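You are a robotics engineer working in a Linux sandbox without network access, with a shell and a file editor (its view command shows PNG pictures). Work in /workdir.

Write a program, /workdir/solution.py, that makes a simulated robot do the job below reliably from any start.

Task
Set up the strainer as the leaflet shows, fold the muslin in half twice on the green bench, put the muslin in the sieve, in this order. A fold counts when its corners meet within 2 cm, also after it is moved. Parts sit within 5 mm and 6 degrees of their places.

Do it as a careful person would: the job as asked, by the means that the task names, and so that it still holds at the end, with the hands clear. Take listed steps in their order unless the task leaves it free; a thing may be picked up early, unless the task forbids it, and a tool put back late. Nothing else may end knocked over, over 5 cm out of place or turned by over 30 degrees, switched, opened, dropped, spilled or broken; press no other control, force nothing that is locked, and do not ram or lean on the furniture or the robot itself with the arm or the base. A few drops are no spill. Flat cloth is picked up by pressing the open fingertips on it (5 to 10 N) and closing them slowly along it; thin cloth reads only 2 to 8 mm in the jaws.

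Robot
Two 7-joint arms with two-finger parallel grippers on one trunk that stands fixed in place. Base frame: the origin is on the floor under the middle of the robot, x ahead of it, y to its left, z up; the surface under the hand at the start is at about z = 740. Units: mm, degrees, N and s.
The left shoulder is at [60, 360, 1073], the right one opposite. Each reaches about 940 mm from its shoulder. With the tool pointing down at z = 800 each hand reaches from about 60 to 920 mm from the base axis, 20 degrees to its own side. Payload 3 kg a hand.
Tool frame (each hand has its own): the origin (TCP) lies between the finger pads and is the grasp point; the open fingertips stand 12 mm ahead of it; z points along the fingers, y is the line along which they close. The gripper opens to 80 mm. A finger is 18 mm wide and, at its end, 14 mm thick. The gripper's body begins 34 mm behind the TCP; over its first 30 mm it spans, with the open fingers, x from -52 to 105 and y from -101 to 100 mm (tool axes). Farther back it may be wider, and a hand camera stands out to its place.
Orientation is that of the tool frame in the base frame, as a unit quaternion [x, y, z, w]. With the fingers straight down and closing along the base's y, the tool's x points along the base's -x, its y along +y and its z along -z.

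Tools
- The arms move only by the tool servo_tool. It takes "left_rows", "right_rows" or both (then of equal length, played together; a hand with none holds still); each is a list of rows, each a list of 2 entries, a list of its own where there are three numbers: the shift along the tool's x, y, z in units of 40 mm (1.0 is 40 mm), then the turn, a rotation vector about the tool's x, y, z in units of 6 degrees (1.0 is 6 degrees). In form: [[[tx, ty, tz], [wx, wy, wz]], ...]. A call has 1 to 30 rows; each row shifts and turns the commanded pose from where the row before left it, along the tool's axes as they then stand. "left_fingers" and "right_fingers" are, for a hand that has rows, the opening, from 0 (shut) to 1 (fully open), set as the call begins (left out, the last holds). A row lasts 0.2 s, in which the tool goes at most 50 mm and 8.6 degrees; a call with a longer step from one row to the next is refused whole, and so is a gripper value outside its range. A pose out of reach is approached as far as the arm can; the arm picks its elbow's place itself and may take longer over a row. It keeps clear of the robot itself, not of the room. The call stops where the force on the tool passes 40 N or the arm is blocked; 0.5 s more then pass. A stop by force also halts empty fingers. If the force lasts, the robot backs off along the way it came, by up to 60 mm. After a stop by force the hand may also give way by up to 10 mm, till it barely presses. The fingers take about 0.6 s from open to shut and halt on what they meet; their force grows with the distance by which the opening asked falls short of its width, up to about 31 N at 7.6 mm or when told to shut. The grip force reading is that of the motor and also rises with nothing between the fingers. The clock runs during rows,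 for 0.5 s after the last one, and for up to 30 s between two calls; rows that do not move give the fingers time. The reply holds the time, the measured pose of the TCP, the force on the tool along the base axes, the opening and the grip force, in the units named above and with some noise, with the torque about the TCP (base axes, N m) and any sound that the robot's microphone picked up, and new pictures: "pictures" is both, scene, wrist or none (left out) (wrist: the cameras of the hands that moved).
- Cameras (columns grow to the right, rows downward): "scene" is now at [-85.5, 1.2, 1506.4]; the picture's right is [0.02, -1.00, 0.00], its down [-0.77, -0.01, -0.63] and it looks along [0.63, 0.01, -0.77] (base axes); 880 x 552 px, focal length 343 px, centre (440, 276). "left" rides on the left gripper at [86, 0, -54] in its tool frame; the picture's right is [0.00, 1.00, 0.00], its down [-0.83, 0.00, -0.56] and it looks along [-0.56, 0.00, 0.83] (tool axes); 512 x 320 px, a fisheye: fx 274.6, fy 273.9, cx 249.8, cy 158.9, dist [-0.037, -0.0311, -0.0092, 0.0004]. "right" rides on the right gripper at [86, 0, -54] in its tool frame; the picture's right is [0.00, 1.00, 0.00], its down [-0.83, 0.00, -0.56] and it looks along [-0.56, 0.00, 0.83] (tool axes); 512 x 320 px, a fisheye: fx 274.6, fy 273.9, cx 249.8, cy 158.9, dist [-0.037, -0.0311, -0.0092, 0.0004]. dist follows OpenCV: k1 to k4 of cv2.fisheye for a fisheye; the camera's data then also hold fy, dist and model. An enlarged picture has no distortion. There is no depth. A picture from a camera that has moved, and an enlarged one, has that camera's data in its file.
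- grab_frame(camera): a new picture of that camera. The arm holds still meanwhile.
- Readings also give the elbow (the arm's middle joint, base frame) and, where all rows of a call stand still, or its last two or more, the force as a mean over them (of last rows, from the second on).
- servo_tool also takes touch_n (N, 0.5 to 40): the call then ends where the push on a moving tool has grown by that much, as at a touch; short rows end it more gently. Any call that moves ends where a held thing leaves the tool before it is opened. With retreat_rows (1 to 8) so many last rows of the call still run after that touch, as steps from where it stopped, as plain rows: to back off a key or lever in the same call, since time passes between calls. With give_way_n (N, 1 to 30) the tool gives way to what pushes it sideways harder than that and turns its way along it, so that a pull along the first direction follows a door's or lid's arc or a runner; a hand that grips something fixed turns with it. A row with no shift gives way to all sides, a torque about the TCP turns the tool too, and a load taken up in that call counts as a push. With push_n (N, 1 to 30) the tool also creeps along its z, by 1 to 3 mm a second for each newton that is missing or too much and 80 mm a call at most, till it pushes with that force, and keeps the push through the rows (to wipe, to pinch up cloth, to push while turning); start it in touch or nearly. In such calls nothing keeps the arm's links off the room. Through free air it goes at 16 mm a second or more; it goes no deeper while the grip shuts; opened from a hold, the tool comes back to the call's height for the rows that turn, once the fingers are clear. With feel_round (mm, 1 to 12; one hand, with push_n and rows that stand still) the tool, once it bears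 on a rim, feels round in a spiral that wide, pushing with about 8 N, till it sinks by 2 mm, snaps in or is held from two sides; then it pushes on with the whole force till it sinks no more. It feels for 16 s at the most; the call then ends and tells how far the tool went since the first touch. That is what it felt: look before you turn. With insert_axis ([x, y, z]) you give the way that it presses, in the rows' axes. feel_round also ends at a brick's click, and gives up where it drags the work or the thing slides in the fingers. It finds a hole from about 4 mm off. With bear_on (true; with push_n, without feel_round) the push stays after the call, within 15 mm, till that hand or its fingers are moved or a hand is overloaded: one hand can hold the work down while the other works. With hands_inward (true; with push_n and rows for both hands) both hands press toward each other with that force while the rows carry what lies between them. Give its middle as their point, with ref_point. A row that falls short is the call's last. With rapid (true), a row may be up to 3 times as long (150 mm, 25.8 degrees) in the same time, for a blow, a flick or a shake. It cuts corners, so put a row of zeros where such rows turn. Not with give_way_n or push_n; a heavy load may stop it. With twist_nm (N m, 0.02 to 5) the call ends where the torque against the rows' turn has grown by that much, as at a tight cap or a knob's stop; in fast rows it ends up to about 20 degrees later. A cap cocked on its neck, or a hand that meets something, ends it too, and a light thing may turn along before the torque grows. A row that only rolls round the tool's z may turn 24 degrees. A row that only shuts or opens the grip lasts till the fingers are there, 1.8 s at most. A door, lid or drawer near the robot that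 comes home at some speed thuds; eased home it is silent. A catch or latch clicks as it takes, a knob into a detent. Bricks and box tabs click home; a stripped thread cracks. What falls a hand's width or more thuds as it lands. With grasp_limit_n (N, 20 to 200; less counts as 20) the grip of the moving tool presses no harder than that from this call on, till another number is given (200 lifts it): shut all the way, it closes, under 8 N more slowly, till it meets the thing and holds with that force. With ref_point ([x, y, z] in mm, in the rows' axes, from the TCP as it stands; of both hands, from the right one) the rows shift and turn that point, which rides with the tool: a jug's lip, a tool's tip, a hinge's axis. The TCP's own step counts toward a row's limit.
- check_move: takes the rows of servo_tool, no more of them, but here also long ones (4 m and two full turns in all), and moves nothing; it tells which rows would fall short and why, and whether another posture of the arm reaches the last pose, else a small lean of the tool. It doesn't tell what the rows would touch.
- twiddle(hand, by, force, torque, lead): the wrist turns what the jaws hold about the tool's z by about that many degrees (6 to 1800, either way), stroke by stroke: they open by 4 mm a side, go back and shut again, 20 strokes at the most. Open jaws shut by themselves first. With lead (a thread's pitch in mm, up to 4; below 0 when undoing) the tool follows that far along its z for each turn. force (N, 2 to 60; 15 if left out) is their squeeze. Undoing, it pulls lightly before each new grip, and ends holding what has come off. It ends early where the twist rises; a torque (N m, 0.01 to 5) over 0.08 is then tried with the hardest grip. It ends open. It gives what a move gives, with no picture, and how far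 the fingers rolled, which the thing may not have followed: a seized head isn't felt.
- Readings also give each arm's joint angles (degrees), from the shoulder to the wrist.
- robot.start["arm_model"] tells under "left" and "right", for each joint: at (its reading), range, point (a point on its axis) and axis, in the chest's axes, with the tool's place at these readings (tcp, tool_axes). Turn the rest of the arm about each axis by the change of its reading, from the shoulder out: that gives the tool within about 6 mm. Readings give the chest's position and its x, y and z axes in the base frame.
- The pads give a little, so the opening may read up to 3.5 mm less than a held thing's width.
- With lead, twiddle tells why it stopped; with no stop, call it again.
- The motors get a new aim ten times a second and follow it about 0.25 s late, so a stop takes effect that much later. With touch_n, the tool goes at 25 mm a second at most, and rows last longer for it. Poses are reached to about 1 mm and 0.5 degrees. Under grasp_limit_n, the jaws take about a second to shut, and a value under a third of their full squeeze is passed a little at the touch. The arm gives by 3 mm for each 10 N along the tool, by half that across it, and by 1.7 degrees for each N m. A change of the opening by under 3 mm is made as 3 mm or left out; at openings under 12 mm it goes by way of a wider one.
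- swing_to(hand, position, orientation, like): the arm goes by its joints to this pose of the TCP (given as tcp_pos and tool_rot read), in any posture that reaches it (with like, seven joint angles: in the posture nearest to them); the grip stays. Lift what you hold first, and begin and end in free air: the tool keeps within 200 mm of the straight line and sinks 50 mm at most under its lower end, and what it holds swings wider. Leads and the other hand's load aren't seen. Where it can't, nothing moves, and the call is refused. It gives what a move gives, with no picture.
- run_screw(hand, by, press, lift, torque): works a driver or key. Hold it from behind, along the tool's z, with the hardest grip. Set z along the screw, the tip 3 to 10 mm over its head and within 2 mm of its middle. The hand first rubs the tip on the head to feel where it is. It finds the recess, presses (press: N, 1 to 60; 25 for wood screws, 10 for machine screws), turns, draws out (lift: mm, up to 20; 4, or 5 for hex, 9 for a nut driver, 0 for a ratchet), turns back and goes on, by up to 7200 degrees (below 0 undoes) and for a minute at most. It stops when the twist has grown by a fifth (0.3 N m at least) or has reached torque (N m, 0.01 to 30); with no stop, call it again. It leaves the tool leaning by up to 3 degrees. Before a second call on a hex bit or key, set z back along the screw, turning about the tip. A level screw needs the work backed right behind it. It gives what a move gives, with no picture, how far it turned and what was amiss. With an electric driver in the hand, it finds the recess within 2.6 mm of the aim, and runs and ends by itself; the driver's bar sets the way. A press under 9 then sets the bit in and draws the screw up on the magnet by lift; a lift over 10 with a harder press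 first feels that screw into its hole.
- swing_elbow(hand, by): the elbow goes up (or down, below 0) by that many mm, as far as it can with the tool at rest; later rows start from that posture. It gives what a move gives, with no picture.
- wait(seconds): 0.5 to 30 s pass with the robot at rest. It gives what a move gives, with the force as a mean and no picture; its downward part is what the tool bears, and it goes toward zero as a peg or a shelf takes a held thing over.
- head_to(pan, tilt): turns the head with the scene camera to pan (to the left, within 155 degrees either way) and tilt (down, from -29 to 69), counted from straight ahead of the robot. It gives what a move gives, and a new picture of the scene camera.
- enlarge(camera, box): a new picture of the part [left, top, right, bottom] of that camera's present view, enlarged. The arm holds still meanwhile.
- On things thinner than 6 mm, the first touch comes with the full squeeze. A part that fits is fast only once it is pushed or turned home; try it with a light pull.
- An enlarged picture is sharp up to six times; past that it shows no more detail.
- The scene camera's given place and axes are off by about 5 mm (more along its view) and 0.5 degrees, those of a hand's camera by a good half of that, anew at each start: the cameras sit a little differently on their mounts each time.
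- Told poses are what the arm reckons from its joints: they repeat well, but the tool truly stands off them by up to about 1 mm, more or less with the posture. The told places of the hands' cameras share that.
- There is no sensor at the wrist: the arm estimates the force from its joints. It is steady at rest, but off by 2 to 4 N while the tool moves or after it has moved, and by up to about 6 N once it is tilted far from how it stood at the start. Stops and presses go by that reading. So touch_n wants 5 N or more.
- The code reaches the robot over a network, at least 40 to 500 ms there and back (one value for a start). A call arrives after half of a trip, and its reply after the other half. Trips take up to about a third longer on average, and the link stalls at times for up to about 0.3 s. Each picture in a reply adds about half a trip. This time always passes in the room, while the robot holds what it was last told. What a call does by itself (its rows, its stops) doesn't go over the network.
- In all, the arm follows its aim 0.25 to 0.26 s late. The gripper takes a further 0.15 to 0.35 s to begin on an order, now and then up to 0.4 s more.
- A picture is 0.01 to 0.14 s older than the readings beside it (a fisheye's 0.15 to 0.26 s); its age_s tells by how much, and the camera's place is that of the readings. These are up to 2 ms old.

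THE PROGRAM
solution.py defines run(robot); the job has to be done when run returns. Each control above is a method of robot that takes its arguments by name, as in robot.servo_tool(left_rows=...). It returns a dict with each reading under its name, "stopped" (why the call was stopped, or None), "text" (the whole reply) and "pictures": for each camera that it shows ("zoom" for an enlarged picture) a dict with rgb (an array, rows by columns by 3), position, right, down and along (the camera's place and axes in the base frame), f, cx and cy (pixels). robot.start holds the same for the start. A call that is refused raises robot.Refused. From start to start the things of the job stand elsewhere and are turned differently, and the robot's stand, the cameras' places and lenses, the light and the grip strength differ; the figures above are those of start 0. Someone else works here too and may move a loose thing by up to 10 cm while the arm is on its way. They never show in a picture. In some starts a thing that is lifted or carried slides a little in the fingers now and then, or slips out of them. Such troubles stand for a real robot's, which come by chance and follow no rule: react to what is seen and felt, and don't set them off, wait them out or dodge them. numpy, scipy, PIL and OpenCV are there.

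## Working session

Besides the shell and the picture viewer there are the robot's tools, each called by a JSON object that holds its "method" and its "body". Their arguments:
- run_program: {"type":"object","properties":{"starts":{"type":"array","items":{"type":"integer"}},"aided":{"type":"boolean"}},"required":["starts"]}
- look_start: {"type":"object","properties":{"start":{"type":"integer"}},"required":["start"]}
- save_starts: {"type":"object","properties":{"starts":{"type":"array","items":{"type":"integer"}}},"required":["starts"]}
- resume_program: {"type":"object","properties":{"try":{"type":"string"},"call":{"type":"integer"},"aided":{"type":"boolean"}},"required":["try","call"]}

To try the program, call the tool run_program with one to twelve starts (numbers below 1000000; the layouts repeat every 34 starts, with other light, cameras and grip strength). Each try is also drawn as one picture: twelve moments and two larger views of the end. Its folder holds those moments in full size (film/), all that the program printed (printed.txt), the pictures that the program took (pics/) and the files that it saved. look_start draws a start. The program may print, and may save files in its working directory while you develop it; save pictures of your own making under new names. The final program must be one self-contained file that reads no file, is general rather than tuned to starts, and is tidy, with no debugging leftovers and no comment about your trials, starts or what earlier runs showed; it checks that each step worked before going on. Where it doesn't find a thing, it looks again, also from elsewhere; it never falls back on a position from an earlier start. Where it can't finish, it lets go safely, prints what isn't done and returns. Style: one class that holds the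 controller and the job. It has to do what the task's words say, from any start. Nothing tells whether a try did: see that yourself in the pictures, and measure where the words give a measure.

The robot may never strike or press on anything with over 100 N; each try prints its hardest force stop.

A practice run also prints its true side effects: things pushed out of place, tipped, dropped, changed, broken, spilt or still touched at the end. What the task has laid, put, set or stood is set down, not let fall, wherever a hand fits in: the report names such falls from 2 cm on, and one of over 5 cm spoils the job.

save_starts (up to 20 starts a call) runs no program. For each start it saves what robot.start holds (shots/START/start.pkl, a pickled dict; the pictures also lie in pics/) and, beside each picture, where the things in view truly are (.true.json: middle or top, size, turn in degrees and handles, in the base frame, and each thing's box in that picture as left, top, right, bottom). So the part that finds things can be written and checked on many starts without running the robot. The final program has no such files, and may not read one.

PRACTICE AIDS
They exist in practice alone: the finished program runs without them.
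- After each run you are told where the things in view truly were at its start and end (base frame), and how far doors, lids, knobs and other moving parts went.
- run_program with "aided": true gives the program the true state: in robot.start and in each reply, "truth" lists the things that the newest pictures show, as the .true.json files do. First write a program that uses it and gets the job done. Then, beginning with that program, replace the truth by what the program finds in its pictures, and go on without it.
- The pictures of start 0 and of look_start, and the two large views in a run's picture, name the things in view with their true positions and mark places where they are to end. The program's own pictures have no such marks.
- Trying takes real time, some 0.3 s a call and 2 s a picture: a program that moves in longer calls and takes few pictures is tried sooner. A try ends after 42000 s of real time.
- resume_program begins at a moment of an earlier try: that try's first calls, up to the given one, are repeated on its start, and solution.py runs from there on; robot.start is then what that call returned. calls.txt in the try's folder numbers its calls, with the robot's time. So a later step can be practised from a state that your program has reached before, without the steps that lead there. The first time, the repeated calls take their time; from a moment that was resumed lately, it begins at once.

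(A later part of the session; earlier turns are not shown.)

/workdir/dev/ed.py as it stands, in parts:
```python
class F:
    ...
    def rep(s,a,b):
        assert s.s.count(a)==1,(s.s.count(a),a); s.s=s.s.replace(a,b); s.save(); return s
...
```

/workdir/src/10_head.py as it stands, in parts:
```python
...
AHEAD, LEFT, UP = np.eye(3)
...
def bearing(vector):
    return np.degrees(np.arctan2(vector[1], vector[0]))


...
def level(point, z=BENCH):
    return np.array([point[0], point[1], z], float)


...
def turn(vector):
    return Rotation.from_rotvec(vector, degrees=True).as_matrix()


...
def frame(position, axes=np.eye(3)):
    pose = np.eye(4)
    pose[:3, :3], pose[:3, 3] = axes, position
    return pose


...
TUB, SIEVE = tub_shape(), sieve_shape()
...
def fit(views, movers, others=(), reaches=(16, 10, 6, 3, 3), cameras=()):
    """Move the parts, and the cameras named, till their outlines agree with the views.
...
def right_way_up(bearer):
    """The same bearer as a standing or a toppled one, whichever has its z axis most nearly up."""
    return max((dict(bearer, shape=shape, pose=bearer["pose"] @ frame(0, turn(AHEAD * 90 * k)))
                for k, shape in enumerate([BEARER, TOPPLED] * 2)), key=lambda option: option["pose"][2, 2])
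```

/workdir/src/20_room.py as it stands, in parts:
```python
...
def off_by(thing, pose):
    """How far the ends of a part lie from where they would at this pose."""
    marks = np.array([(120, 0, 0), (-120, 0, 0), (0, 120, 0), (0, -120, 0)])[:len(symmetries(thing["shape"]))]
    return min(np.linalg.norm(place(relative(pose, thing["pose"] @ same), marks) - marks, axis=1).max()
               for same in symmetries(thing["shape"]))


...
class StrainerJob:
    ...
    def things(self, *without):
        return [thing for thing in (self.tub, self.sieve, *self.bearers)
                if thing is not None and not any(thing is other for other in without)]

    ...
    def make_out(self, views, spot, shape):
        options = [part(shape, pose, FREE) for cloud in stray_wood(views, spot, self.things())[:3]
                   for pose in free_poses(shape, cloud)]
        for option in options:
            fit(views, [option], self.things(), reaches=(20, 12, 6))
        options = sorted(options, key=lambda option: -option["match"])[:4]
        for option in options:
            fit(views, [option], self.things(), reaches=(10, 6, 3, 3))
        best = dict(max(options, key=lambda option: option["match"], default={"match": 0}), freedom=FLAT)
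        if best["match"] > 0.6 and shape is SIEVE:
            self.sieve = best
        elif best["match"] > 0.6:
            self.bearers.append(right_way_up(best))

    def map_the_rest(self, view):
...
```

```bash
cd /workdir && cat src/30_strainer.py
```

```text
    # ------------------------------------------------------------ setting up the strainer

    def seats(self, shape):
        """Where parts of this shape belong on the tub; x runs along the bearers."""
        if shape is SIEVE:
            return [self.tub["pose"] @ frame([0, 0, NOTCH_FLOOR + BAR])]
        return [self.tub["pose"] @ frame([0, y, NOTCH_FLOOR + BAR / 2]) for y in NOTCHES]

    def effort(self, hand, tool):
        """How awkward a grip is for the arm; one that has been tried before counts as worse."""
        tips = fingertips(30)
        repeats = sum(np.allclose(place(tool, tips), place(tried, tips), atol=10) for tried in self.grips_tried)
        return abs(wrist_turn(hand, tool)) / 200 + stretch_of(hand, tool) / 400 + 4 * repeats ** 2

    def takings(self, thing, pose, hard, soft):
        """The ways in which a hand can get at a part that lies at this pose."""
        shape = thing["shape"]
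        tips = fingertips(shape["width"] + 14)
        for hand, same, grip in product(HANDS, symmetries(shape), shape["grips"]):
            tool = pose @ same @ grip["come"]
            if (tool[2, 2] < -0.45 and in_reach(hand, tool) and headroom(hard, place(tool, BODY)) > 3
                    and headroom(hard, place(tool, tips)) > 0):
                on_cloth = headroom(soft, place(tool, tips)) < 0
                yield dict(grip, hand=hand, same=same, thing=thing, tool=tool,
                           cost=grip["cost"] + 4 * on_cloth + self.effort(hand, tool))

    def tippings(self, thing, pose, heights):
        """The ways to stand a toppled bearer up where it lies, best first."""
        plans = []
        if thing["shape"] is TOPPLED and pose[2, 2] > 0.995 and pose[2, 3] < TOPPLED["rest"] + 3:
            for hand, same, side in product(HANDS, symmetries(TOPPLED), (1, -1)):
                path = [pose @ same @ tool for tool in tipping(side)[::8]]
                if all(in_reach(hand, tool) and headroom(heights, place(tool, np.vstack([BODY, fingertips(32)]))) > -1
                       for tool in path):
                    plans.append({"hand": hand, "same": same, "thing": thing, "side": side, "come": tipping(side)[0],
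                                  "tool": path[0], "end": path[-1], "cost": self.effort(hand, path[0])})
        return sorted(plans, key=lambda plan: plan["cost"])

    def fittings(self, takings):
        """Of these ways to take a part, those after which the same hand can seat it, best first."""
        plans = []
        for taking in takings:
            hand, shape = taking["hand"], taking["thing"]["shape"]
            if not taking["exact"] or taking["cost"] > 16:
                continue
            taken = [bearer for bearer in self.bearers if shape is BEARER and "seat" in bearer]
            free = [seat for seat in self.seats(shape) if all(off_by(b, seat) > 20 for b in taken)]
            seat = max(free, key=lambda seat: span(seat[:3, 3], (0, 0)))
            for goal in (seat, seat @ frame(0, turn(UP * 180))):
                tool = leaned_in(hand, goal @ taking["hold"], 5, REACH)
                if in_reach(hand, tool, REACH + 10):
                    cost = (taking["cost"] + abs(wrist_turn(hand, tool)) / 200 + stretch_of(hand, tool) / 200
                            + 20 * self.tall_map[map_cells(place(tool, BODY))].mean() ** 0.3)
                    plans.append(dict(taking, cost=cost, end=tool, seat=relative(self.tub["pose"], goal)))
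        return sorted(plans, key=lambda plan: plan["cost"])

    def relays(self, thing):
        """Ways to bring a part to a near free spot where one hand can stand it up, or take and seat it."""
        shape, pose = thing["shape"], thing["pose"]
        hard, soft = self.heights(4, thing, cloth=False), self.heights(16, thing)
        roomy = self.heights(16, thing, cloth=False)
        takings = sorted(self.takings(thing, pose, hard, soft), key=lambda taking: taking["cost"])
        points = ground_grid(self.area[0] + 40, self.area[1] - 140, 25, shape["rest"]).reshape(-1, 3)
        points = sorted(points if takings else [], key=lambda point: span(point, pose[:3, 3]))
        for point, yaw in product(points, (90, 0)):
            spot = frame(point, turn(UP * yaw))
            foot = place(spot, shape["underside"])
            if headroom(soft, foot) < -1 or (foot[:, :2] < self.area[0] + 20).any():
                continue
            easy = (taking for taking in self.takings(thing, spot, roomy, soft)
                    if taking["cost"] < 3.5 and in_reach(taking["hand"], taking["tool"], REACH - 20))
            if not (self.tippings(thing, spot, soft)[1:] if shape is TOPPLED else self.fittings(easy)):
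                continue
            plans = []
            for taking, same in product(takings, symmetries(shape)):
                hand, tool = taking["hand"], spot @ same @ taking["hold"]
                if in_reach(hand, tool) and headroom(roomy, place(tool, BODY)) > 3:
                    turned = abs(wrist_turn(hand, tool) - wrist_turn(hand, taking["tool"]))
                    plans.append(dict(taking, cost=taking["cost"] + turned / 100, end=tool, spot=spot @ same))
            yield from sorted(plans, key=lambda plan: plan["cost"])

    def options(self, loose):
        """Lists of plans for the loose parts, the most direct first; what lies on the tub goes first."""
        loose = [thing for thing in loose if thing["pose"][2, 3] > thing["shape"]["rest"] + 12
                 or span(thing["pose"][:3, 3], self.tub["pose"][:3, 3]) < 100] or loose
        yield self.fittings(taking for thing in loose for taking in self.takings(
            thing, thing["pose"], self.heights(4, thing, cloth=False), self.heights(16, thing)))
        for thing in loose:
            yield self.tippings(thing, thing["pose"], self.heights(4, thing))
        yield from map(self.relays, loose)

    def first_feasible(self, plans):
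        for plan in islice(plans, 25):
            stations = [shifted(plan[key], UP * z) for key in ("tool", "end") for z in (100, 0, 100)]
            if self.can_follow(plan["hand"], stations[:-1]):
                return plan
        return None

    def see_again(self, hand, thing):
        """The part's pose as this hand's camera shows it, unless it has been moved meanwhile."""
        seen = dict(thing)
        fit([self.look(hand)], [seen], self.things(thing))
        if seen["match"] < 0.5 or span(seen["pose"][:3, 3], thing["pose"][:3, 3]) > 8:
            thing["lost"] = True
            raise RuntimeError(f"the {thing['shape']['name']} is not where it was seen")
        return seen["pose"]

    def reach_for(self, plan):
        """Look at the part once more from above and bring the open fingers round it."""
        self.grips_tried.append(plan["tool"])
        hand, thing = plan["hand"], plan["thing"]
        shape = thing["shape"]
        thing["pose"] = thing["pose"] @ plan["same"]
        self.park([other for other in HANDS if other != hand])
        self.travel({hand: shifted(thing["pose"] @ plan["come"], UP * 130)}, opening=60, settle=2)
        thing["pose"] = self.see_again(hand, thing)
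        tool = thing["pose"] @ plan["come"]
        self.move({hand: tool @ frame([0, 0, -38])}, opening=shape["width"] + 14, step=30, settle=1)
        self.see_again(hand, thing)
        if self.move({hand: tool}, touch_n=9):
            raise RuntimeError(f"the hand met something on its way to the {shape['name']}")

    def tip_up(self, plan):
        hand, thing = plan["hand"], plan["thing"]
        self.reach_for(plan)
        self.set_fingers([hand], 0)
        thing["lost"] = True
        try:
            self.move({hand: [thing["pose"] @ tool for tool in tipping(plan["side"])]}, settle=1)
        finally:
            self.release(hand, BAR)

    def take(self, plan):
        """Grip the part and draw it clear."""
        hand, thing = plan["hand"], plan["thing"]
        self.reach_for(plan)
        shape, tool = thing["shape"], self.pose(hand)
        held = np.linalg.inv(plan["hold"])
        held[[0, 2], 3] = relative(tool, thing["pose"])[[0, 2], 3]
        self.load = dict(plan, origin=thing["pose"], held=held, bias=np.eye(4))
        if plan["roll"]:
            self.set_fingers([hand], shape["width"] + 2)
            self.shift([hand], UP * 1.5)
        self.set_fingers([hand], 0)
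        self.see_load()
        bias = relative(self.load["held"], held)
        if shape is BEARER and np.abs(bias[:3, 3]).max() < 4:
            self.load.update(held=held, bias=bias)
        foot = place(thing["pose"], shape["underside"])
        if ndimage.binary_dilation(self.cloth_map, iterations=6)[map_cells(foot)].any():
            cloth = ground_grid(MAP_LOW, MAP_HIGH, MAP_CELL)[self.cloth_map].mean(0)
            away = unit(level(tool[:3, 1] * (tool[:3, 1] @ (thing["pose"][:3, 3] - cloth)), 0))
            hard = self.heights(4, thing, cloth=False)
            points = np.vstack([foot, place(tool, BODY), place(tool, fingertips(shape["width"]))])
            slide = UP * 4
            while span(slide, (0, 0)) < 50 and headroom(hard, points + slide + 10 * away) > 0:
                slide = slide + 10 * away
            self.move({hand: [shifted(tool, UP * 4), shifted(tool, slide)]}, step=12)
        self.shift([hand], UP * 25, step=15)

    def feel_load(self):
        hand, thing = self.load["hand"], self.load["thing"]
        if abs(self.opening(hand) - thing["shape"]["width"]) > 4:
            raise RuntimeError(f"the {thing['shape']['name']} is not square in the jaws")
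        thing["pose"] = self.pose(hand) @ self.load["held"]

    def see_load(self, *also):
        """Measure how the part sits in the jaws, and with it the other parts named.

        The bias is what this close view got wrong when the part had just been gripped.
        """
        self.feel_load()
        hand, thing = self.load["hand"], self.load["thing"]
        seen = part(thing["shape"], thing["pose"] @ np.linalg.inv(self.load["bias"]), HELD)
        views = [self.look(hand)]
        if thing["shape"] is SIEVE or not self.load["exact"]:
            views.append(self.zoom_on(thing["pose"][:3, 3], 190))
        fit(views, [seen, *also], self.things(thing, *also))
        if seen["match"] < 0.3:
            raise RuntimeError(f"the {thing['shape']['name']} is not seen in the jaws")
        thing["pose"] = seen["pose"] @ self.load["bias"]
        self.load["held"] = relative(self.pose(hand), thing["pose"])

    def tool_for(self, goal, above):
        """The tool's pose that holds the load this far above a goal."""
        tool = shifted(goal, UP * above) @ np.linalg.inv(self.load["held"])
        return leaned_in(self.load["hand"], tool, 5, REACH)

    def carry(self, goal, above):
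        hand, thing = self.load["hand"], self.load["thing"]
        load = place(self.load["held"], thing["shape"]["underside"])
        path = self.route(hand, self.tool_for(goal, above), self.heights(12, thing), load, margin=22)
        self.move({hand: path}, settle=2)

    def release(self, hand, width):
        self.set_fingers([hand], width + 14)
        self.load = None
        clear = self.pose(hand) @ frame([0, 0, -40])
        self.move({hand: [clear, leaned_in(hand, shifted(clear, UP * 100))]}, step=30, settle=2)

    def set_down(self, goal):
        hand, thing = self.load["hand"], self.load["thing"]
        self.carry(goal, 25)
        self.see_load()
        self.move({hand: [self.tool_for(goal, 25), self.tool_for(goal, 8)]}, step=15)
        self.move({hand: self.tool_for(goal, -3)}, touch_n=6, step=3)
        thing["pose"] = goal
        self.release(hand, thing["shape"]["width"])

    def lower_onto(self, goal):
        """Line the load up just over its seat and lower it till it touches."""
        hand = self.load["hand"]
        hover = self.tool_for(goal, 22)
        ends = place(self.load["held"], [(-120, 0, 0), (120, 0, 0)])
        for _ in range(3):
            self.move({hand: hover}, step=15)
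            if np.abs(place(hover, ends) - place(self.pose(hand), ends))[:, :2].max() < 0.7:
                break
        path = [self.tool_for(goal, z) for z in (18, 15, 12, 11, 10, 9, 8, 7, 6, 4, 2, 0.5, -0.5)]
        if self.move({hand: path}, touch_n=5, settle=1):
            self.set_fingers([hand], 0, rows=1)

    def rub_in(self, goal, size):
        """Slide the load to and fro under a light push, then let it drop home and grip it again."""
        hand, width = self.load["hand"], self.load["thing"]["shape"]["width"]
        off = relative(goal, self.load["thing"]["pose"])
        square = goal @ np.linalg.inv(frame(level(off[:3, 3], 0), turn(UP * bearing(off[:3, 0]))))
        middle = square @ relative(goal, self.pose(hand))
        path = [shifted(middle, goal[:3, :3] @ [0.8 * size * np.sin(phase), size * np.sin(2 * phase), 0])
                for phase in np.linspace(0, 2 * np.pi, 25)]
        self.move({hand: path}, push_n=5)
        self.set_fingers([hand], width + 4, rows=2)
        self.set_fingers([hand], 0, rows=3)

    def seat(self):
        hand, thing, seat = self.load["hand"], self.load["thing"], self.load["seat"]
        self.carry(self.tub["pose"] @ seat, 45)
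        self.see_load(self.tub)
        if self.tub["match"] < 0.4:
            raise RuntimeError("the tub is not where it was seen")
        self.lower_onto(self.tub["pose"] @ seat)
        for size in (2.0, 2.6, 3.4, 4.5):
            self.see_load(self.tub)
            goal = self.tub["pose"] @ seat
            if thing["shape"] is SIEVE and off_by(thing, goal) > size:
                self.lower_onto(goal)
            elif off_by(thing, goal) > 5:
                self.rub_in(goal, size)
            else:
                break
        self.release(hand, thing["shape"]["width"])
        self.confirm_seat(hand, thing, seat)

    def confirm_seat(self, hand, thing, seat):
        """Look from the hand and from the head whether the part that was let go sits on its seat."""
        views = [self.look(hand)]
        self.park()
        views.append(self.zoom_on(self.tub["pose"][:3, 3], 190))
        seen = part(thing["shape"], thing["pose"], FREE)
        fit(views, [seen, self.tub], self.things(thing, self.tub))
        thing["pose"] = seen["pose"]
        if seen["match"] > 0.55 and off_by(thing, self.tub["pose"] @ seat) < thing["shape"]["play"]:
            thing["seat"] = seat

    def build_step(self):
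        """Make the next move toward the finished strainer. Tells whether it already stands."""
        self.survey()
        loose = [bearer for bearer in self.bearers if "seat" not in bearer]
        if not loose and "seat" in self.sieve:
            return True
        if loose and span(self.sieve["pose"][:3, 3], self.tub["pose"][:3, 3]) < 200:
            self.sieve.pop("seat", None)
            options = [self.relays(self.sieve)]
        else:
            options = self.options(loose or [self.sieve])
        plan = next(filter(None, map(self.first_feasible, options)), None)
        if plan is None:
            raise RuntimeError("no hand can get at the next part")
        if "side" in plan:
            self.tip_up(plan)
        elif "seat" in plan:
            self.take(plan)
            self.seat()
        else:
            self.take(plan)
            self.set_down(plan["spot"])
        return False
```

```bash
cd /workdir && cat src/40_muslin.py src/90_job.py
```

```text
    # ------------------------------------------------------------ the muslin

    def feel_front(self):
        """Find the bench's front edge with a light touch of the fingers."""
        start = tip_pose((self.area[0, 0] - 18, 0), -12, 0)
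        self.travel({"right": shifted(start, UP * 60)}, opening=0)
        self.move({"right": start}, step=20)
        if not self.shift(["right"], [50, 0, 0], step=3, touch_n=5):
            raise RuntimeError("the bench's edge was not felt")
        self.front = self.pose("right")[0, 3] + 9
        self.move({"right": [start, shifted(start, UP * 80)]})
        return True

    def trace_cloth(self, low, high, inside):
        """Map the muslin within a rectangle from the head, given a point of it; gives its corners."""
        view = self.zoom(low, high)
        grid = ground_grid(low, high, 1.5, BENCH + 2)
        in_sight = np.isinf(cast(view, grid.reshape(-1, 3), self.things())[0]).reshape(grid.shape[:2])
        region = cloth_region(view, grid, in_sight, tuple(((inside - low)[:2] / 1.5).astype(int)), self.front)
        if not region.any():
            raise RuntimeError("the muslin is not to be seen")
        self.cloth = {"points": grid[region], "area": region.sum() * 1.5 ** 2,
                      "inner": grid[np.round(ndimage.distance_transform_edt(region)) == 12],
                      "outer": grid[(np.round(ndimage.distance_transform_edt(~region)) == 14)
                                    & (colours_at(view, grid) == GREEN) & (grid[..., 0] > self.front)]}
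        return four_corners(grid[region] - UP * 2)

    def see_cloth(self):
        self.survey()
        if not self.cloth_map.any():
            raise RuntimeError("the muslin is not to be seen")
        points = ground_grid(MAP_LOW, MAP_HIGH, MAP_CELL)[self.cloth_map]
        depth = ndimage.distance_transform_edt(self.cloth_map)[self.cloth_map]
        return self.trace_cloth(points.min(0) - 60, points.max(0) + 60, points[depth.argmax()])

    def overhang(self, y):
        points = self.cloth["points"]
        return self.front - points[np.abs(points[:, 1] - y) < 9, 0].min(initial=np.inf)

    def come_to_cloth(self, goals, opening):
        """Bring the hands close over their goals and see that the muslin lies as it did."""
        self.travel({hand: shifted(goal, UP * 90) for hand, goal in goals.items()}, opening=opening)
        self.move({hand: shifted(goal, UP * 25) for hand, goal in goals.items()}, step=30, settle=1)
        for hand in goals:
            view = self.look(hand)
            for ring, wrong in (("inner", GREEN), ("outer", CREAM)):
                points = self.cloth[ring]
                points = points[np.linalg.norm(points - goals[hand][:3, 3], axis=1) < 130]
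                points = points[np.isinf(cast(view, points, view["hand"])[0])]
                low, high = (colours_at(view, points + UP * z) for z in (0, 25))
                if ((low == wrong) & (high == wrong)).sum() > 0.35 * (low != UNSEEN).sum() + 10:
                    raise RuntimeError("the muslin is not where it was seen")

    def feel_cloth(self, hands, least=1.0):
        if any(not least < self.opening(hand) < 14 for hand in hands):
            raise RuntimeError("the muslin is not in the jaws as it should be")

    def work_place(self):
        """The middle of the free part of the bench where the muslin is folded."""
        tub = place(self.tub["pose"], SQUARE * 250)
        return np.array([self.front + 178, max(tub[:, 1].max() + 265, 0), BENCH])

    def drag_poses(self, hand, start, end):
        """Poses in which shut fingertips have room to go from start to end."""
        heights = self.heights(12, cloth=False)
        for lean, yaw in product((0, 15), (60, 30, 0, 90, -30, 120, -60, 150)):
            poses = [leaned_in(hand, tool_pose(point, -yaw * SIDE[hand], heading(120) * lean))
                     @ frame([0, 0, -TIP]) for point in np.linspace(start, end, 4)]
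            if all(in_reach(hand, pose) and headroom(heights, place(pose, BODY)) > 5 for pose in poses):
                return poses
        return None

    def pull_corners(self, corners, chosen):
        """Press a fingertip on each chosen corner and slide it to its place in the open square."""
        goals = oblong(self.work_place(), (CLOTH - 31, CLOTH - 31))
        paths = {}
        for hand, k in zip(HANDS, chosen):
            inward = unit(unit(corners[k - 1] - corners[k]) + unit(corners[k - 3] - corners[k]))
            paths[hand] = self.drag_poses(hand, corners[k] + 22 * inward, goals[k])
        paths = {hand: path for hand, path in paths.items() if path}
        if not paths:
            raise RuntimeError("there is no room at these corners of the muslin")
        self.come_to_cloth({hand: path[0] for hand, path in paths.items()}, 0)
        self.move({hand: shifted(path[0], UP * 5) for hand, path in paths.items()}, step=12)
        self.set_fingers(paths, 0, push_n=5)
        self.move({hand: shifted(path[-1], UP * (self.pose(hand)[2, 3] - path[0][2, 3]))
                   for hand, path in paths.items()}, step=8, push_n=5)
        self.shift(paths, UP * 90, step=25)

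    def spread(self):
        """Draw the muslin out till it lies open and square at the work place; gives its corners."""
        for chosen in [(0, 1)] + [(3, 1), (0, 2)] * 4:
            corners = self.see_cloth()
            if (misshape(corners, (CLOTH, CLOTH)) < 9 and abs(yaw_of(corners)) < 8
                    and span(corners.mean(0), self.work_place()) < 20):
                return corners
            self.pull_corners(corners, chosen)
        raise RuntimeError("the muslin does not lie flat")

    def fold_once(self, corners):
        """Pinch the muslin up by its middle line and lay it down doubled, one end over the edge."""
        middle, yaw = corners.mean(0), bearing(corners[2:].mean(0) - corners[:2].mean(0))
        along, across, _ = ((self.cloth["points"] - middle) @ turn(UP * yaw)).T
        bulge = along[np.abs(across) < 20].mean()
        middle = middle + bulge * heading(yaw) + 2 * heading(yaw - 90)
        self.travel(hand_pair(middle, 200, 60) | {"left": tip_pose(middle + [200, 200, 0], 200, -120)})
        self.come_to_cloth(hand_pair(middle, 0, yaw), 56)
        self.move(hand_pair(middle, 6, yaw), step=12)
        self.set_fingers(HANDS, 56, rows=6, push_n=8)
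        self.set_fingers(HANDS, 0, push_n=8)
        self.set_fingers(HANDS, 0, rows=2)
        self.feel_cloth(HANDS)
        left = heading(90)
        end = np.array([self.front - 22 + (CLOTH + bulge) / 2, self.work_place()[1] + 58, 0])
        self.move(in_step([hand_pair(middle, 165, yaw), hand_pair(end - 200 * left, 165)]), step=20)
        self.move(in_step([hand_pair(end - 200 * (1 - share) * left, height, 0, 13.6 * share * left)
                           for share, height in laying_arc(148, 10)]), step=15)
        self.move(in_step([hand_pair(end, 10, 0, 15 * left)] * 4 + [hand_pair(end + 60 * left, 16, 0, 15 * left)]),
                  opening=40, step=10)
        self.shift(HANDS, UP * 130, step=25)

    def scoop(self, spot, inset):
        """Slip a finger in from the right under the layers that overhang the bench, and grip them.

        The flatter the pad, the better it lifts them, but the robot's plate may leave little room.
        Gives the tilt of the hand.
        """
        beside = spot - (inset + 24) * LEFT
        self.come_to_cloth({"right": scoop_pose(beside, -6, 20, 10, 80)}, 80)
        for tilt in range(45, 24, -2):
            dip = min(80 * np.sin(np.radians(tilt)) - 10, 35)
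            under = [scoop_pose(point, -6, height, tilt, 80)
                     for point, height in ((beside, 20), (beside, -dip), (spot, -dip))]
            shut = scoop_pose(spot, -1, 7, tilt - 3)
            if self.can_follow("right", under + [scoop_pose(spot, -3, 0, tilt, 80), shut]):
                break
        else:
            raise RuntimeError("there is no room for the hand before the bench")
        self.move({"right": under}, step=12)
        self.move({"right": scoop_pose(spot, -3, 0, tilt, 80)}, step=6)
        for opening in (68, 56, 44, 32, 20):
            self.move({"right": [self.pose("right"), scoop_pose(spot, -2, 6 - opening / 14, tilt - 3, opening)]},
                      opening=opening)
        self.move({"right": shut}, opening=0, settle=4)
        self.feel_cloth(["right"])
        return tilt - 3

    def fold_again(self, corners):
        """Take the overhanging end over to the far end, so low that its curl keeps the corners up."""
        spot = level((self.front, corners[1, 1] + 70))
        skew = np.clip(0.2 * (corners[[1, 2], 0].sum() - corners[[0, 3], 0].sum()), -8, 8)
        way = corners[2] - (self.front - corners[1, 0] + 6) * AHEAD + 73 * heading(90 + skew) - spot
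        tilt = self.scoop(spot, 70)
        flip = [(0.03, 20, -0.55 * tilt), (0.09, 40, -5), (0.2, 60, 10), (0.36, 70, 15), (0.55, 70, 15),
                (0.75, 58, 15), (0.92, 34, 15), (1, 12, 15)]
        self.move({"right": [tip_pose(spot + share * way, height, 90 + share * skew, lean * AHEAD - 9 * share ** 0.5 * LEFT)
                             for share, height, lean in flip]}, step=15)
        self.set_fingers(["right"], 40, rows=5)
        self.shift(["right"], UP * 130, step=25)
        self.open_side = -90.0

    def push_round(self, middle):
        """Push the packet from behind with the fingers' flanks, curving toward the robot, till it overhangs."""
        course = self.open_side
        behind = 5 - ((self.cloth["points"] - middle) @ heading(course)).min()
        path = [tip_pose(middle - (behind + 18) * heading(course), 2, course)]
        while path[-1][0, 3] > self.front + CLOTH / 2 - 12:
            path.append(tip_pose(middle - (CLOTH / 4) * heading(course), 2, course))
            course += np.clip(wrap(177 - course), -2.5, 2.5)
            middle = middle + 5 * heading(course)
        self.come_to_cloth({"left": path[0]}, 80)
        self.move({"left": path[1::2] + path[-1:]}, step=13)
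        self.open_side = course
        inside = level((self.front + 40, middle[1]))
        for _ in range(4):
            corners = self.trace_cloth(inside - [100, 130, 0], inside + [20, 130, 0], inside)
            missing = 26 - self.overhang(corners[1, 1] + CORNER_GRIP)
            if missing < 2:
                break
            self.shift(["left"], -AHEAD * min(missing, 12), step=4)
        self.move({"left": [shifted(self.pose("left"), [15, 0, z]) for z in (0, 120)]})

    def push_to_edge(self, corners):
        """Bring the packet's open side over the bench's front; gives the spot at which to take it."""
        for _ in range(4):
            self.open_side += wrap(yaw_of(corners) - self.open_side, 90)
            spot = level((self.front, corners[1, 1] + CORNER_GRIP))
            if abs(wrap(180 - self.open_side)) < 20 and self.overhang(spot[1]) > 21:
                return spot
            self.push_round(corners.mean(0))
            corners = self.see_cloth()
        raise RuntimeError("the folded muslin does not come to the bench's edge")

    def ways_into_sieve(self):
        """Paths that lay the hanging packet on the mesh along a diagonal, lowest corner first."""
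        mesh = place(self.sieve["pose"], UP * MESH)
        heights = self.heights(10, self.sieve)
        ways = []
        for yaw, side in product(bearing(self.sieve["pose"][:3, 0]) + np.arange(0, 360, 90), (1, -1)):
            course = heading(yaw + side * (90 + HANG))
            way = [hanging_pose(mesh + ahead * course, mesh[2] - BENCH + height, yaw, roll, side, lean * course)
                   for ahead, height, roll, lean in (
                       (-200, 235, 0.8, 0), (-195, 210, 0.8, 0), (-160, 168, 0.7, 5), (-110, 130, 0.65, 10),
                       (-50, 95, 0.6, 15), (0, 72, 0.6, 15), (35, 56, 0.55, 12), (58, 34, 0.35, 10), (74, 14, 0.1, 10))]
            strain = max(stretch_of("right", pose) for pose in way) - (REACH - 25)
            way = [leaned_in("right", pose, 20) for pose in way]
            if all(in_reach("right", pose) for pose in way):
                cramped = min(headroom(heights, place(pose, BODY)) for pose in way) < 0
                ways.append((1000 * cramped - 40 * side + max(strain, 0) + abs(wrist_turn("right", way[0]) - 60) / 9, way))
        return [way for _, way in sorted(ways, key=lambda way: way[0])]

    def lay_in_sieve(self, spot):
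        """Take the packet by its open side, next to its four corners, and lay it on the mesh."""
        tilt = self.scoop(spot, CORNER_GRIP)
        self.carry_packet(spot, tilt)

    def carry_packet(self, spot, tilt):
        self.move({"right": [hanging_pose(spot + ahead * heading(HANG), height, 90, roll, 1, -tilt * share * AHEAD)
                             for ahead, height, roll, share in ((15, 40, 0.3, 0.3), (60, 110, 0.6, 0),
                                                                (100, 180, 0.85, 0), (110, 245, 0.85, 0))]}, step=15)
        self.feel_cloth(["right"])
        way = next((way for way in self.ways_into_sieve() if self.can_follow("right", way)), None)
        if way is None:
            raise RuntimeError("the sieve is out of reach")
        hem = place(np.linalg.inv(way[0]), way[0][:3, 3] + lattice((-50, 50), (-50, 50), (-200, -200), 25))
        self.move({"right": self.route("right", way[0], self.heights(0), hem, 10)}, step=25, settle=3)
        self.feel_cloth(["right"])
        self.move({"right": way[1:]}, step=15)
        self.set_fingers(["right"], 36, rows=5)
        self.shift(["right"], UP * 130, step=15)

    def muslin_step(self):
        """Make the next move with the muslin. Tells whether it then lies in the sieve."""
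        corners = self.see_cloth()
        if self.folds == 2 and misshape(corners, (CLOTH / 2, CLOTH / 2)) < 25:
            self.lay_in_sieve(self.push_to_edge(corners))
            return True
        if self.folds == 1 and misshape(corners, (CLOTH, CLOTH / 2)) < 20:
            self.fold_again(corners)
            self.folds = 2
        else:
            self.folds = 0
            self.fold_once(self.spread())
            self.folds = 1
        return False

    # ------------------------------------------------------------ the whole job

    def get_bearings(self):
        self.move({hand: [at_height(self.pose(hand), 1120), PARKED[hand]] for hand in HANDS})
        self.overview = self.look("scene")
        self.find_bench()
        view = self.zoom(*self.area)
        self.tub, self.sieve, self.bearers = None, None, []
        self.find_tub(view)
        self.sieve = next(iter(self.search(view, SIEVE, 1)), None)
        self.bearers = self.search(view, BEARER, len(NOTCHES))
        self.map_the_rest(view)
        self.calibrate(view)
        return True

    def let_go(self):
        """Set down what is still held, open the fingers and raise the hands."""
        if self.load and self.opening(self.load["hand"]) > 4:
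            hand, origin = self.load["hand"], self.load["origin"]
            try:
                if span(self.pose(hand)[:3, 3], self.tool_for(origin, 0)[:3, 3]) > 15:
                    self.carry(origin, 25)
                self.move({hand: self.tool_for(origin, -3)}, touch_n=6)
            except RuntimeError as error:
                print(f"While setting a part down: {error}")
            self.release(hand, self.opening(hand))
        if self.load:
            self.load["thing"].update(lost=True, pose=self.pose(self.load["hand"]) @ self.load["held"])
            self.load = None
        low = [hand for hand in HANDS if self.pose(hand)[2, 3] < BENCH + 200]
        if low:
            self.move({hand: leaned_in(hand, shifted(self.pose(hand), UP * 90)) for hand in low}, step=20)

    def repeat(self, step, rounds):
        """Run a step until it reports its work as done, recovering from what goes wrong."""
        for _ in range(rounds):
            try:
                if step():
                    return
            except (RuntimeError, self.robot.Refused) as error:
                print(f"Trying again: {error}")
                self.let_go()
        raise RuntimeError("it did not work in the tries allowed")

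    def run(self):
        stages = [("find the things", self.get_bearings, 3),
                  ("set up the strainer", self.build_step, 24),
                  ("find the bench's edge", self.feel_front, 2),
                  ("fold the muslin and lay it in the sieve", self.muslin_step, 6)]
        try:
            while stages:
                self.repeat(*stages[0][1:])
                stages.pop(0)
            self.park()
        except (RuntimeError, self.robot.Refused) as error:
            print(f"Stopped: {error}. Not done: {'; '.join(stage[0] for stage in stages)}.")


def run(robot):
    StrainerJob(robot).run()
```

```bash
cd /workdir && cat dev/b.sh dev/wrap.py dev/full.py dev/r9.py dev/r7.py dev/embed.py dev/lg.sh dev/tops.py dev/ed.py; ls runs | tail -20
```

```text
#!/bin/bash
# build: b.sh [dev parts...]; no argument = clean program
cd /workdir; cat src/*.py > build.py; cp build.py solution.py
if [ $# -gt 0 ]; then cat dev/wrap.py >> solution.py; for p in "$@"; do cat dev/$p.py >> solution.py; done; fi
python3 -m py_compile solution.py
python3 dev/lint.py


# ======== development wrapper ========
import builtins, pickle, time, traceback
np.set_printoptions(precision=1, suppress=True, linewidth=200)
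_log = open('log.txt', 'a')
def log(*a): builtins.print(*a, file=_log, flush=True)
def desc(t):
    P = t['pose']; e = Rotation.from_matrix(P[:3, :3]).as_euler('ZYX', degrees=True)
    return f"{P[:3,3]} {e} m{t['match']:.2f}"
def trace(j, save=True):
    """log the job's steps"""
    j.rec = []
    def hook(name, before=None, after=None):
        f = getattr(j, name)
        def g(*a, **k):
            if before: before(*a, **k)
            r = f(*a, **k)
            if after: after(r, *a, **k)
            return r
        setattr(j, name, g)
    j.hook = hook; j.calls = 0; j.truth = []
    class R:
        Refused = j.robot.Refused
        def __init__(s, r): s.r = r; s.start = r.start
        def __getattr__(s, n):
            def f(**k):
                j.calls += 1; r = getattr(s.r, n)(**k)
                if r.get('truth') and r.get('pictures'): j.truth = r['truth']['things'] if isinstance(r['truth'], dict) else r['truth']
                if r.get('stopped') and 'asked' not in r['stopped']: L('STOP', r['stopped'][:120])
                for key in r:
                    if not any(x in key for x in ('tcp_pos','tool_rot','ft_','opening','grip_force','joint','elbow','chest','head','truth','pictures','text','stopped','time_s','mean force','taken','stops so far','times;','allow a turn','every row','would fall')): L('EXTRA', key, r[key])
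                return r
            return f
    j.robot = R(j.robot)
    def L(*a): log(f"[{j.calls} {j.readings['time_s']:.0f}s]", *a)
    j.L = L
    globals()['print'] = lambda *a: L('PRINT', *a)
    if save: hook('view_of', before=lambda c, p: j.rec.append((c, p, dict({k: v for k, v in j.readings.items() if k not in ('pictures', 'arm_model')}, call=j.calls, truth=j.truth))))
    hook('calibrate', after=lambda r, v: L('mounts', {k: m.round(2).tolist() for k, m in j.mounts.items()}, desc(j.tub)))
    hook('survey', after=lambda r: L('survey', *[f"{t['pose'][:3,3].round().astype(int)}{t['match']:.2f}" for t in j.things()]))
    hook('take', before=lambda p: L('take', p['hand'][0], p['thing']['shape']['name'], *p['thing']['pose'][:3, 3].round().astype(int), 'g', int(p['hold'][0, 3]), round(turn_vector(relative(p['hold'], p['come']))[0]), p['spot'][:2, 3] if 'spot' in p else ''))
    hook('tip_up', before=lambda p: L('tip up', p['hand'], p['tool'][:3, 3], p['side']))
    hook('hunt', before=lambda v, s: L('hunt', *[x.round() for x in s]), after=lambda r, *a: L('  found', *[('TOPPLED ' if t['shape'] is TOPPLED else '') + desc(t) for t in [j.sieve, j.bearers[-1]]]))
    def held(r, *a):
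        D = j.load['held'] @ j.load['hold']
        if np.abs(D[:3, 3]).max() > 3.5 or np.abs(turn_vector(D)).max() > 3 or j.load['thing']['match'] < .6: L('  held', D[:3, 3], turn_vector(D))
    hook('see_load', after=held)
    hook('rub_in', before=lambda g, s: L('  rub', s, relative(g, j.load['thing']['pose'])[:3, 3], turn_vector(relative(g, j.load['thing']['pose']))))
    hook('confirm_seat', after=lambda r, h, t, s: (t.get('seat') is None or off_by(t, j.tub['pose'] @ s)>3) and L('  seated' if t.get('seat') is not None else '  NOT seated', desc(dict(t, pose=relative(j.tub['pose'] @ s, t['pose'])))))
    pass
    def cl(r):
        m = [t for t in j.truth if t['name'] == 'muslin' and 'own_corners' in t]
        I = lambda v: str(np.round(v).astype(int).tolist()).replace(' ', '')
        L('cloth', I(r[:, :2]), f"a{j.cloth['area'] / CLOTH ** 2:.2f}", 'T ' + I(np.array(m[0]['own_corners']) - [0, 0, 740]) if m else '')
    hook('see_cloth', after=cl)
    hook('scoop', after=lambda r, *s: r < 42 and L('  tilt', r))
    hook('overhang', after=lambda r, y: L('  overhang', round(r)))
    hook('feel_front', after=lambda r: L('front', j.front, j.area[0, 0]))
    hook('feel_cloth', before=lambda hs, *a: L('  jaws', [j.opening(h) for h in hs]))
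def dump(j):
    pickle.dump(j.rec, open('rec.pkl', 'wb'))
    pickle.dump({k: getattr(j, k) for k in ('mounts', 'area', 'front', 'cloth_map', 'tall_map')} | {'poses': [t['pose'] for t in j.things()]}, open('state.pkl', 'wb'))
def run(robot):
    j=StrainerJob(robot); trace(j)
    try:
        j.run(); j.zoom_on(j.sieve['pose'][:3,3],170); j.L('END')
    except Exception: log(*[l for l in traceback.format_exc().splitlines() if "^" not in l][-3:])
    finally: dump(j)
def run(robot):
    j=restore(robot)
    try:
        j.bearers[-1]['lost']=True
        j.repeat(j.build_step,7); j.L('BUILT')
    except Exception: log(*[l for l in traceback.format_exc().splitlines() if "^" not in l][-5:])
    finally: dump(j)
def spy(j):
    mv=j.move
    def move(paths,**k):
        p=paths.get('right')
        if k.get('step')==15 and isinstance(p,list) and len(p)==8 and p[0][2,3]>950:
            for i in range(0,8):
                mv({'right':p[i:i+1]},**k); j.look('right')
        else:
            r=mv(paths,**k)
            if p is not None and len(paths)==1 and k.get('step') in (12,6): j.look('right')
            return r
    j.move=move
    j.hook('scoop',after=lambda *a:j.look('right'))
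def run(robot):
    j=restore(robot); spy(j)
    try:
        j.fold_once(j.see_cloth()); j.fold_again(j.see_cloth()); j.lay_in_sieve(j.push_to_edge(j.see_cloth())); j.park(); j.zoom_on(j.sieve['pose'][:3,3],160)
    except Exception: log(*[l for l in traceback.format_exc().splitlines() if "^" not in l][-3:])
    finally: dump(j)
import sys,glob,base64,zlib,pickle
run=sorted(glob.glob(f'/workdir/runs/{sys.argv[1]}'))[-1]
b=base64.b85encode(zlib.compress(open(run+'/'+(sys.argv[2] if len(sys.argv)>2 else 'state')+'.pkl','rb').read())).decode()
open('/workdir/dev/st.py','w').write(f'''
import base64,zlib
def restore(robot):
    st=pickle.loads(zlib.decompress(base64.b85decode({b!r})))
    if 'arm_model' not in robot.start: robot.start['arm_model']={pickle.load(open('/workdir/shots/0/start.pkl','rb'))['arm_model']!r}
    j=StrainerJob(robot); trace(j)
    for k in ('mounts','area','front','cloth_map','tall_map'): setattr(j,k,st[k])
    P=st['poses']; j.tub=part(TUB,P[0]); j.sieve=part(SIEVE,P[1]); j.bearers=[part(BEARER,p) for p in P[2:]]
    for t in j.things(j.tub):
        if t['pose'][2,3]>800: t['seat']=relative(P[0],t['pose'])
    j.overview=j.look('scene'); return j
''')
#!/bin/bash
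# lg.sh [run prefix] [grep -v pattern]
cd /workdir; p=${1:-$(ls runs | tail -1 | cut -c1-3)}
for d in runs/$p*; do echo "== $d"; grep -Ev "survey|mounts${2:+|$2}" $d/log.txt | uniq -f2 | cut -c1-170; done
"""tops.py run-prefix [cols]: top views of the muslin at each see_cloth after fold 1, and in the sieve"""
import sys,re
exec(open('/workdir/dev/off.py').read())
ims=[]; N=int(sys.argv[2]) if len(sys.argv)>2 else 3; C=int(sys.argv[3]) if len(sys.argv)>3 else 6
pre=sys.argv[1] or sorted(glob.glob('/workdir/runs/*'))[-1].split('/')[-1][:3]
for d in sorted(glob.glob(f'/workdir/runs/{pre}*')):
    run=d.split('/')[-1]; rec=pickle.load(open(d+'/rec.pkl','rb')); st=pickle.load(open(d+'/state.pkl','rb')); row=[]
    def top(p,c,z,tag,r=115):
        v=dict(p,mount=st['mounts']['scene'],told=frame(p['position'],np.transpose([p[k] for k in('right','down','along')])),smooth=np.float32(p['rgb']))
        im=rgb_at(v,ground_grid(c-r,c+r,r/260,z))[::-1,::-1,::-1]; im=im+1.5*(im-cv2.GaussianBlur(im,(0,0),5)); im=cv2.resize(np.uint8(np.clip(im,0,255)),(260,260),interpolation=cv2.INTER_AREA)
        cv2.putText(im,tag,(3,14),0,.5,(0,255,255),1); cv2.line(im,(5,254),(5+int(20*130/r),254),(0,0,255),2); row.append(im)
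    for m in re.finditer(r'\[(\d+) \d+s\] cloth (\S+)',open(d+'/log.txt').read()):
        c=np.array(eval(m[2])); p=[p for cam,p,r in rec if r['call']==int(m[1])][-1]; top(p,c.mean(0),745,f"{run[9:]}:{m[1]}",max(115,np.ptp(c,axis=0).max()/2+15))
    if st['poses'][1][2,3]>800: top(rec[-1][1],st['poses'][1][:2,3],832,run[9:]+':end',140)
    ims+=([np.zeros((260,260,3),np.uint8)]*N+row)[-N:]
tile(ims,min(C,len(ims)))
class F:
    def __init__(s,p): s.p='/workdir/'+p; s.s=open(s.p).read()
    def rep(s,a,b):
        assert s.s.count(a)==1,(s.s.count(a),a); s.s=s.s.replace(a,b); s.save(); return s
    def cut(s,a,b,new):
        assert s.s.count(a)==1,(s.s.count(a),a); i=s.s.index(a); k=s.s.index(b,i+1) if b else len(s.s); s.s=s.s[:i]+new+s.s[k:]; s.save(); return s
    def save(s): open(s.p,'w').write(s.s)
051_start156
052_start144
053_start144
054_start144
055_start144
056_start144
057_start144
058_start144
059_start144
060_start144
061_start144
062_start144
063_start144
064_start144
065_start144
066_start144
067_start144
068_start144
069_start144
070_start146
```

View /workdir/start0/pics/000_scene.png

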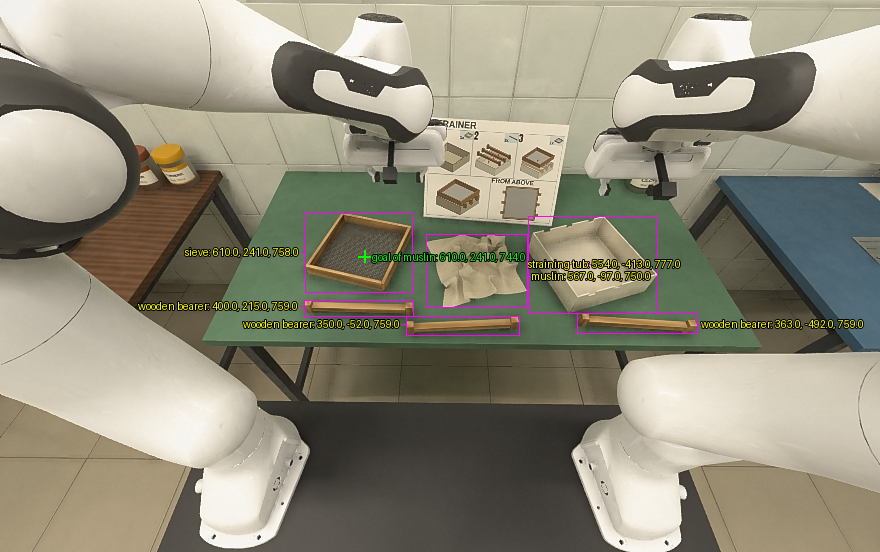

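```bash
cd /workdir && cat > /tmp/e.py <<'EOF'
exec(open('/workdir/dev/ed.py').read())
F('src/20_room.py').rep('''        if best["match"] > 0.6 and shape is SIEVE:
            self.sieve = best
        elif best["match"] > 0.6:
            self.bearers.append(right_way_up(best))
''','''        if best["match"] < 0.6:
            return
        if shape is SIEVE:
            self.sieve = best
        else:
            best = right_way_up(best)
            self.bearers.append(best)
        resting = frame(level(best["pose"][:3, 3], best["shape"]["rest"]), turn(UP * bearing(best["pose"][:3, 0])))
        if off_by(best, resting) < 3.5 and best["pose"][2, 2] > 0.98:
            best["pose"] = resting
            fit(views, [best], self.things(best), reaches=(3, 3))
''')
EOF
python3 /tmp/e.py && dev/b.sh full
```

```text
(no output)
```

{"method": "run_program", "body": {"starts": [170,173,171,190], "aided": true}}

```text
start 170: the program ran to its end; ended at 423 s after 227 calls; force stops 0; side effects: none; picture: runs/071_start170/film.png
truly, at the start (base frame, mm): straining tub middle [554.0, -413.0, 777.0], turned 18.0 degrees; wooden bearer middle [400.0, 215.0, 759.0], turned -91.0 degrees; wooden bearer middle [350.0, -52.0, 759.0], turned -86.0 degrees; wooden bearer middle [363.0, -492.0, 759.0], turned 87.0 degrees; sieve middle [610.0, 241.0, 758.0], turned -105.0 degrees; muslin middle [567.0, -97.0, 750.0], its own corners [[417.0, -2.0, 741.0], [474.0, -237.0, 741.0], [684.0, -194.0, 741.0], [659.0, 52.0, 741.0]], 57% lying open; green bench top [670.0, -100.0, 740.0], turned -90.0 degrees; sieve top [610.0, 241.0, 744.0], turned -105.0 degrees; leaflet middle [851.0, -155.0, 873.0], turned -95.0 degrees
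truly, at the end (base frame, mm): straining tub middle [553.0, -414.0, 777.0], turned 19.0 degrees; wooden bearer middle [552.0, -413.0, 814.0], turned -161.0 degrees; wooden bearer middle [576.0, -484.0, 814.0], turned -162.0 degrees; wooden bearer middle [529.0, -342.0, 814.0], turned 18.0 degrees; sieve middle [555.0, -415.0, 841.0], turned -162.0 degrees; muslin middle [524.0, -401.0, 832.0], its own corners [[497.0, -500.0, 830.0], [501.0, -500.0, 830.0], [510.0, -512.0, 829.0], [507.0, -507.0, 828.0]], 27% lying open; green bench top [670.0, -100.0, 740.0], turned -90.0 degrees; sieve top [555.0, -415.0, 827.0], turned 18.0 degrees

start 173: the program ran to its end; ended at 250 s after 130 calls; force stops 0; side effects: none; picture: runs/071_start173/film.png
truly, at the start (base frame, mm): straining tub middle [687.0, -312.0, 777.0], turned 0.0 degrees; wooden bearer middle [439.0, 432.0, 759.0], turned 92.0 degrees; wooden bearer middle [394.0, 100.0, 759.0], turned -91.0 degrees; wooden bearer middle [468.0, -277.0, 759.0], turned -117.0 degrees; sieve middle [609.0, 371.0, 758.0], turned 2.0 degrees; muslin middle [617.0, 53.0, 750.0], its own corners [[467.0, 148.0, 741.0], [524.0, -87.0, 741.0], [734.0, -44.0, 741.0], [709.0, 202.0, 741.0]], 57% lying open; green bench top [720.0, 50.0, 740.0], turned -90.0 degrees; sieve top [609.0, 371.0, 744.0], turned 2.0 degrees
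truly, at the end (base frame, mm): straining tub middle [687.0, -311.0, 777.0], turned 0.0 degrees; wooden bearer middle [686.0, -236.0, 814.0], turned 1.0 degrees; wooden bearer middle [687.0, -312.0, 814.0], turned -180.0 degrees; wooden bearer middle [687.0, -386.0, 814.0], turned -180.0 degrees; sieve middle [538.0, 347.0, 758.0], turned 0.0 degrees; muslin middle [617.0, 53.0, 750.0], its own corners [[467.0, 148.0, 741.0], [524.0, -87.0, 741.0], [734.0, -44.0, 741.0], [709.0, 202.0, 741.0]], 57% lying open; green bench top [720.0, 50.0, 740.0], turned -90.0 degrees; sieve top [538.0, 347.0, 744.0], turned 0.0 degrees; clove canister middle [1005.0, -560.0, 803.0], turned -81.0 degrees

start 171: the program ran to its end; ended at 261 s after 153 calls; force stops 0; side effects: muslin is still touched; picture: runs/071_start171/film.png
truly, at the start (base frame, mm): straining tub middle [766.0, -485.0, 777.0], turned -72.0 degrees; wooden bearer middle [467.0, 252.0, 759.0], turned -91.0 degrees; wooden bearer middle [476.0, -67.0, 759.0], turned -88.0 degrees; wooden bearer middle [515.0, -384.0, 759.0], turned -90.0 degrees; sieve middle [691.0, 249.0, 758.0], turned 43.0 degrees; muslin middle [678.0, -109.0, 740.0], its own corners [[482.0, 24.0, 741.0], [545.0, -293.0, 741.0], [863.0, -237.0, 741.0], [800.0, 80.0, 741.0]], 100% lying open; green bench top [770.0, -100.0, 740.0], turned -90.0 degrees; sieve top [691.0, 249.0, 744.0], turned 43.0 degrees
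truly, at the end (base frame, mm): straining tub middle [765.0, -486.0, 777.0], turned -72.0 degrees; wooden bearer middle [837.0, -463.0, 814.0], turned -72.0 degrees; wooden bearer middle [693.0, -509.0, 814.0], turned 108.0 degrees; wooden bearer middle [765.0, -486.0, 814.0], turned -72.0 degrees; sieve middle [766.0, -487.0, 841.0], turned 18.0 degrees; muslin middle [313.0, 642.0, 963.0], its own corners [[336.0, 667.0, 794.0], [311.0, 629.0, 801.0], [278.0, 625.0, 967.0], [274.0, 624.0, 971.0]], 12% lying open; green bench top [770.0, -100.0, 740.0], turned -90.0 degrees; sieve top [766.0, -487.0, 827.0], turned -72.0 degrees

start 190: the program ran to its end; ended at 312 s after 183 calls; force stops 0; side effects: none; picture: runs/071_start190/film.png
truly, at the start (base frame, mm): straining tub middle [716.0, -581.0, 777.0], turned 74.0 degrees; wooden bearer middle [539.0, 191.0, 759.0], turned 107.0 degrees; wooden bearer middle [543.0, -153.0, 759.0], turned 90.0 degrees; wooden bearer middle [518.0, -460.0, 759.0], turned -93.0 degrees; sieve middle [778.0, 217.0, 758.0], turned -154.0 degrees; muslin middle [717.0, -147.0, 750.0], its own corners [[567.0, -52.0, 741.0], [624.0, -286.0, 741.0], [834.0, -243.0, 741.0], [809.0, 2.0, 741.0]], 57% lying open; green bench top [820.0, -150.0, 740.0], turned -90.0 degrees; sieve top [778.0, 217.0, 744.0], turned -154.0 degrees
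truly, at the end (base frame, mm): straining tub middle [714.0, -581.0, 777.0], turned 74.0 degrees; wooden bearer middle [786.0, -602.0, 814.0], turned 74.0 degrees; wooden bearer middle [855.0, -622.0, 759.0], turned 72.0 degrees; wooden bearer middle [714.0, -581.0, 814.0], turned 74.0 degrees; sieve middle [778.0, 217.0, 758.0], turned -154.0 degrees; muslin middle [717.0, -147.0, 750.0], its own corners [[567.0, -52.0, 741.0], [624.0, -286.0, 741.0], [834.0, -243.0, 741.0], [809.0, 2.0, 741.0]], 57% lying open; green bench top [820.0, -150.0, 740.0], turned -90.0 degrees; sieve top [778.0, 217.0, 744.0], turned -154.0 degrees
```

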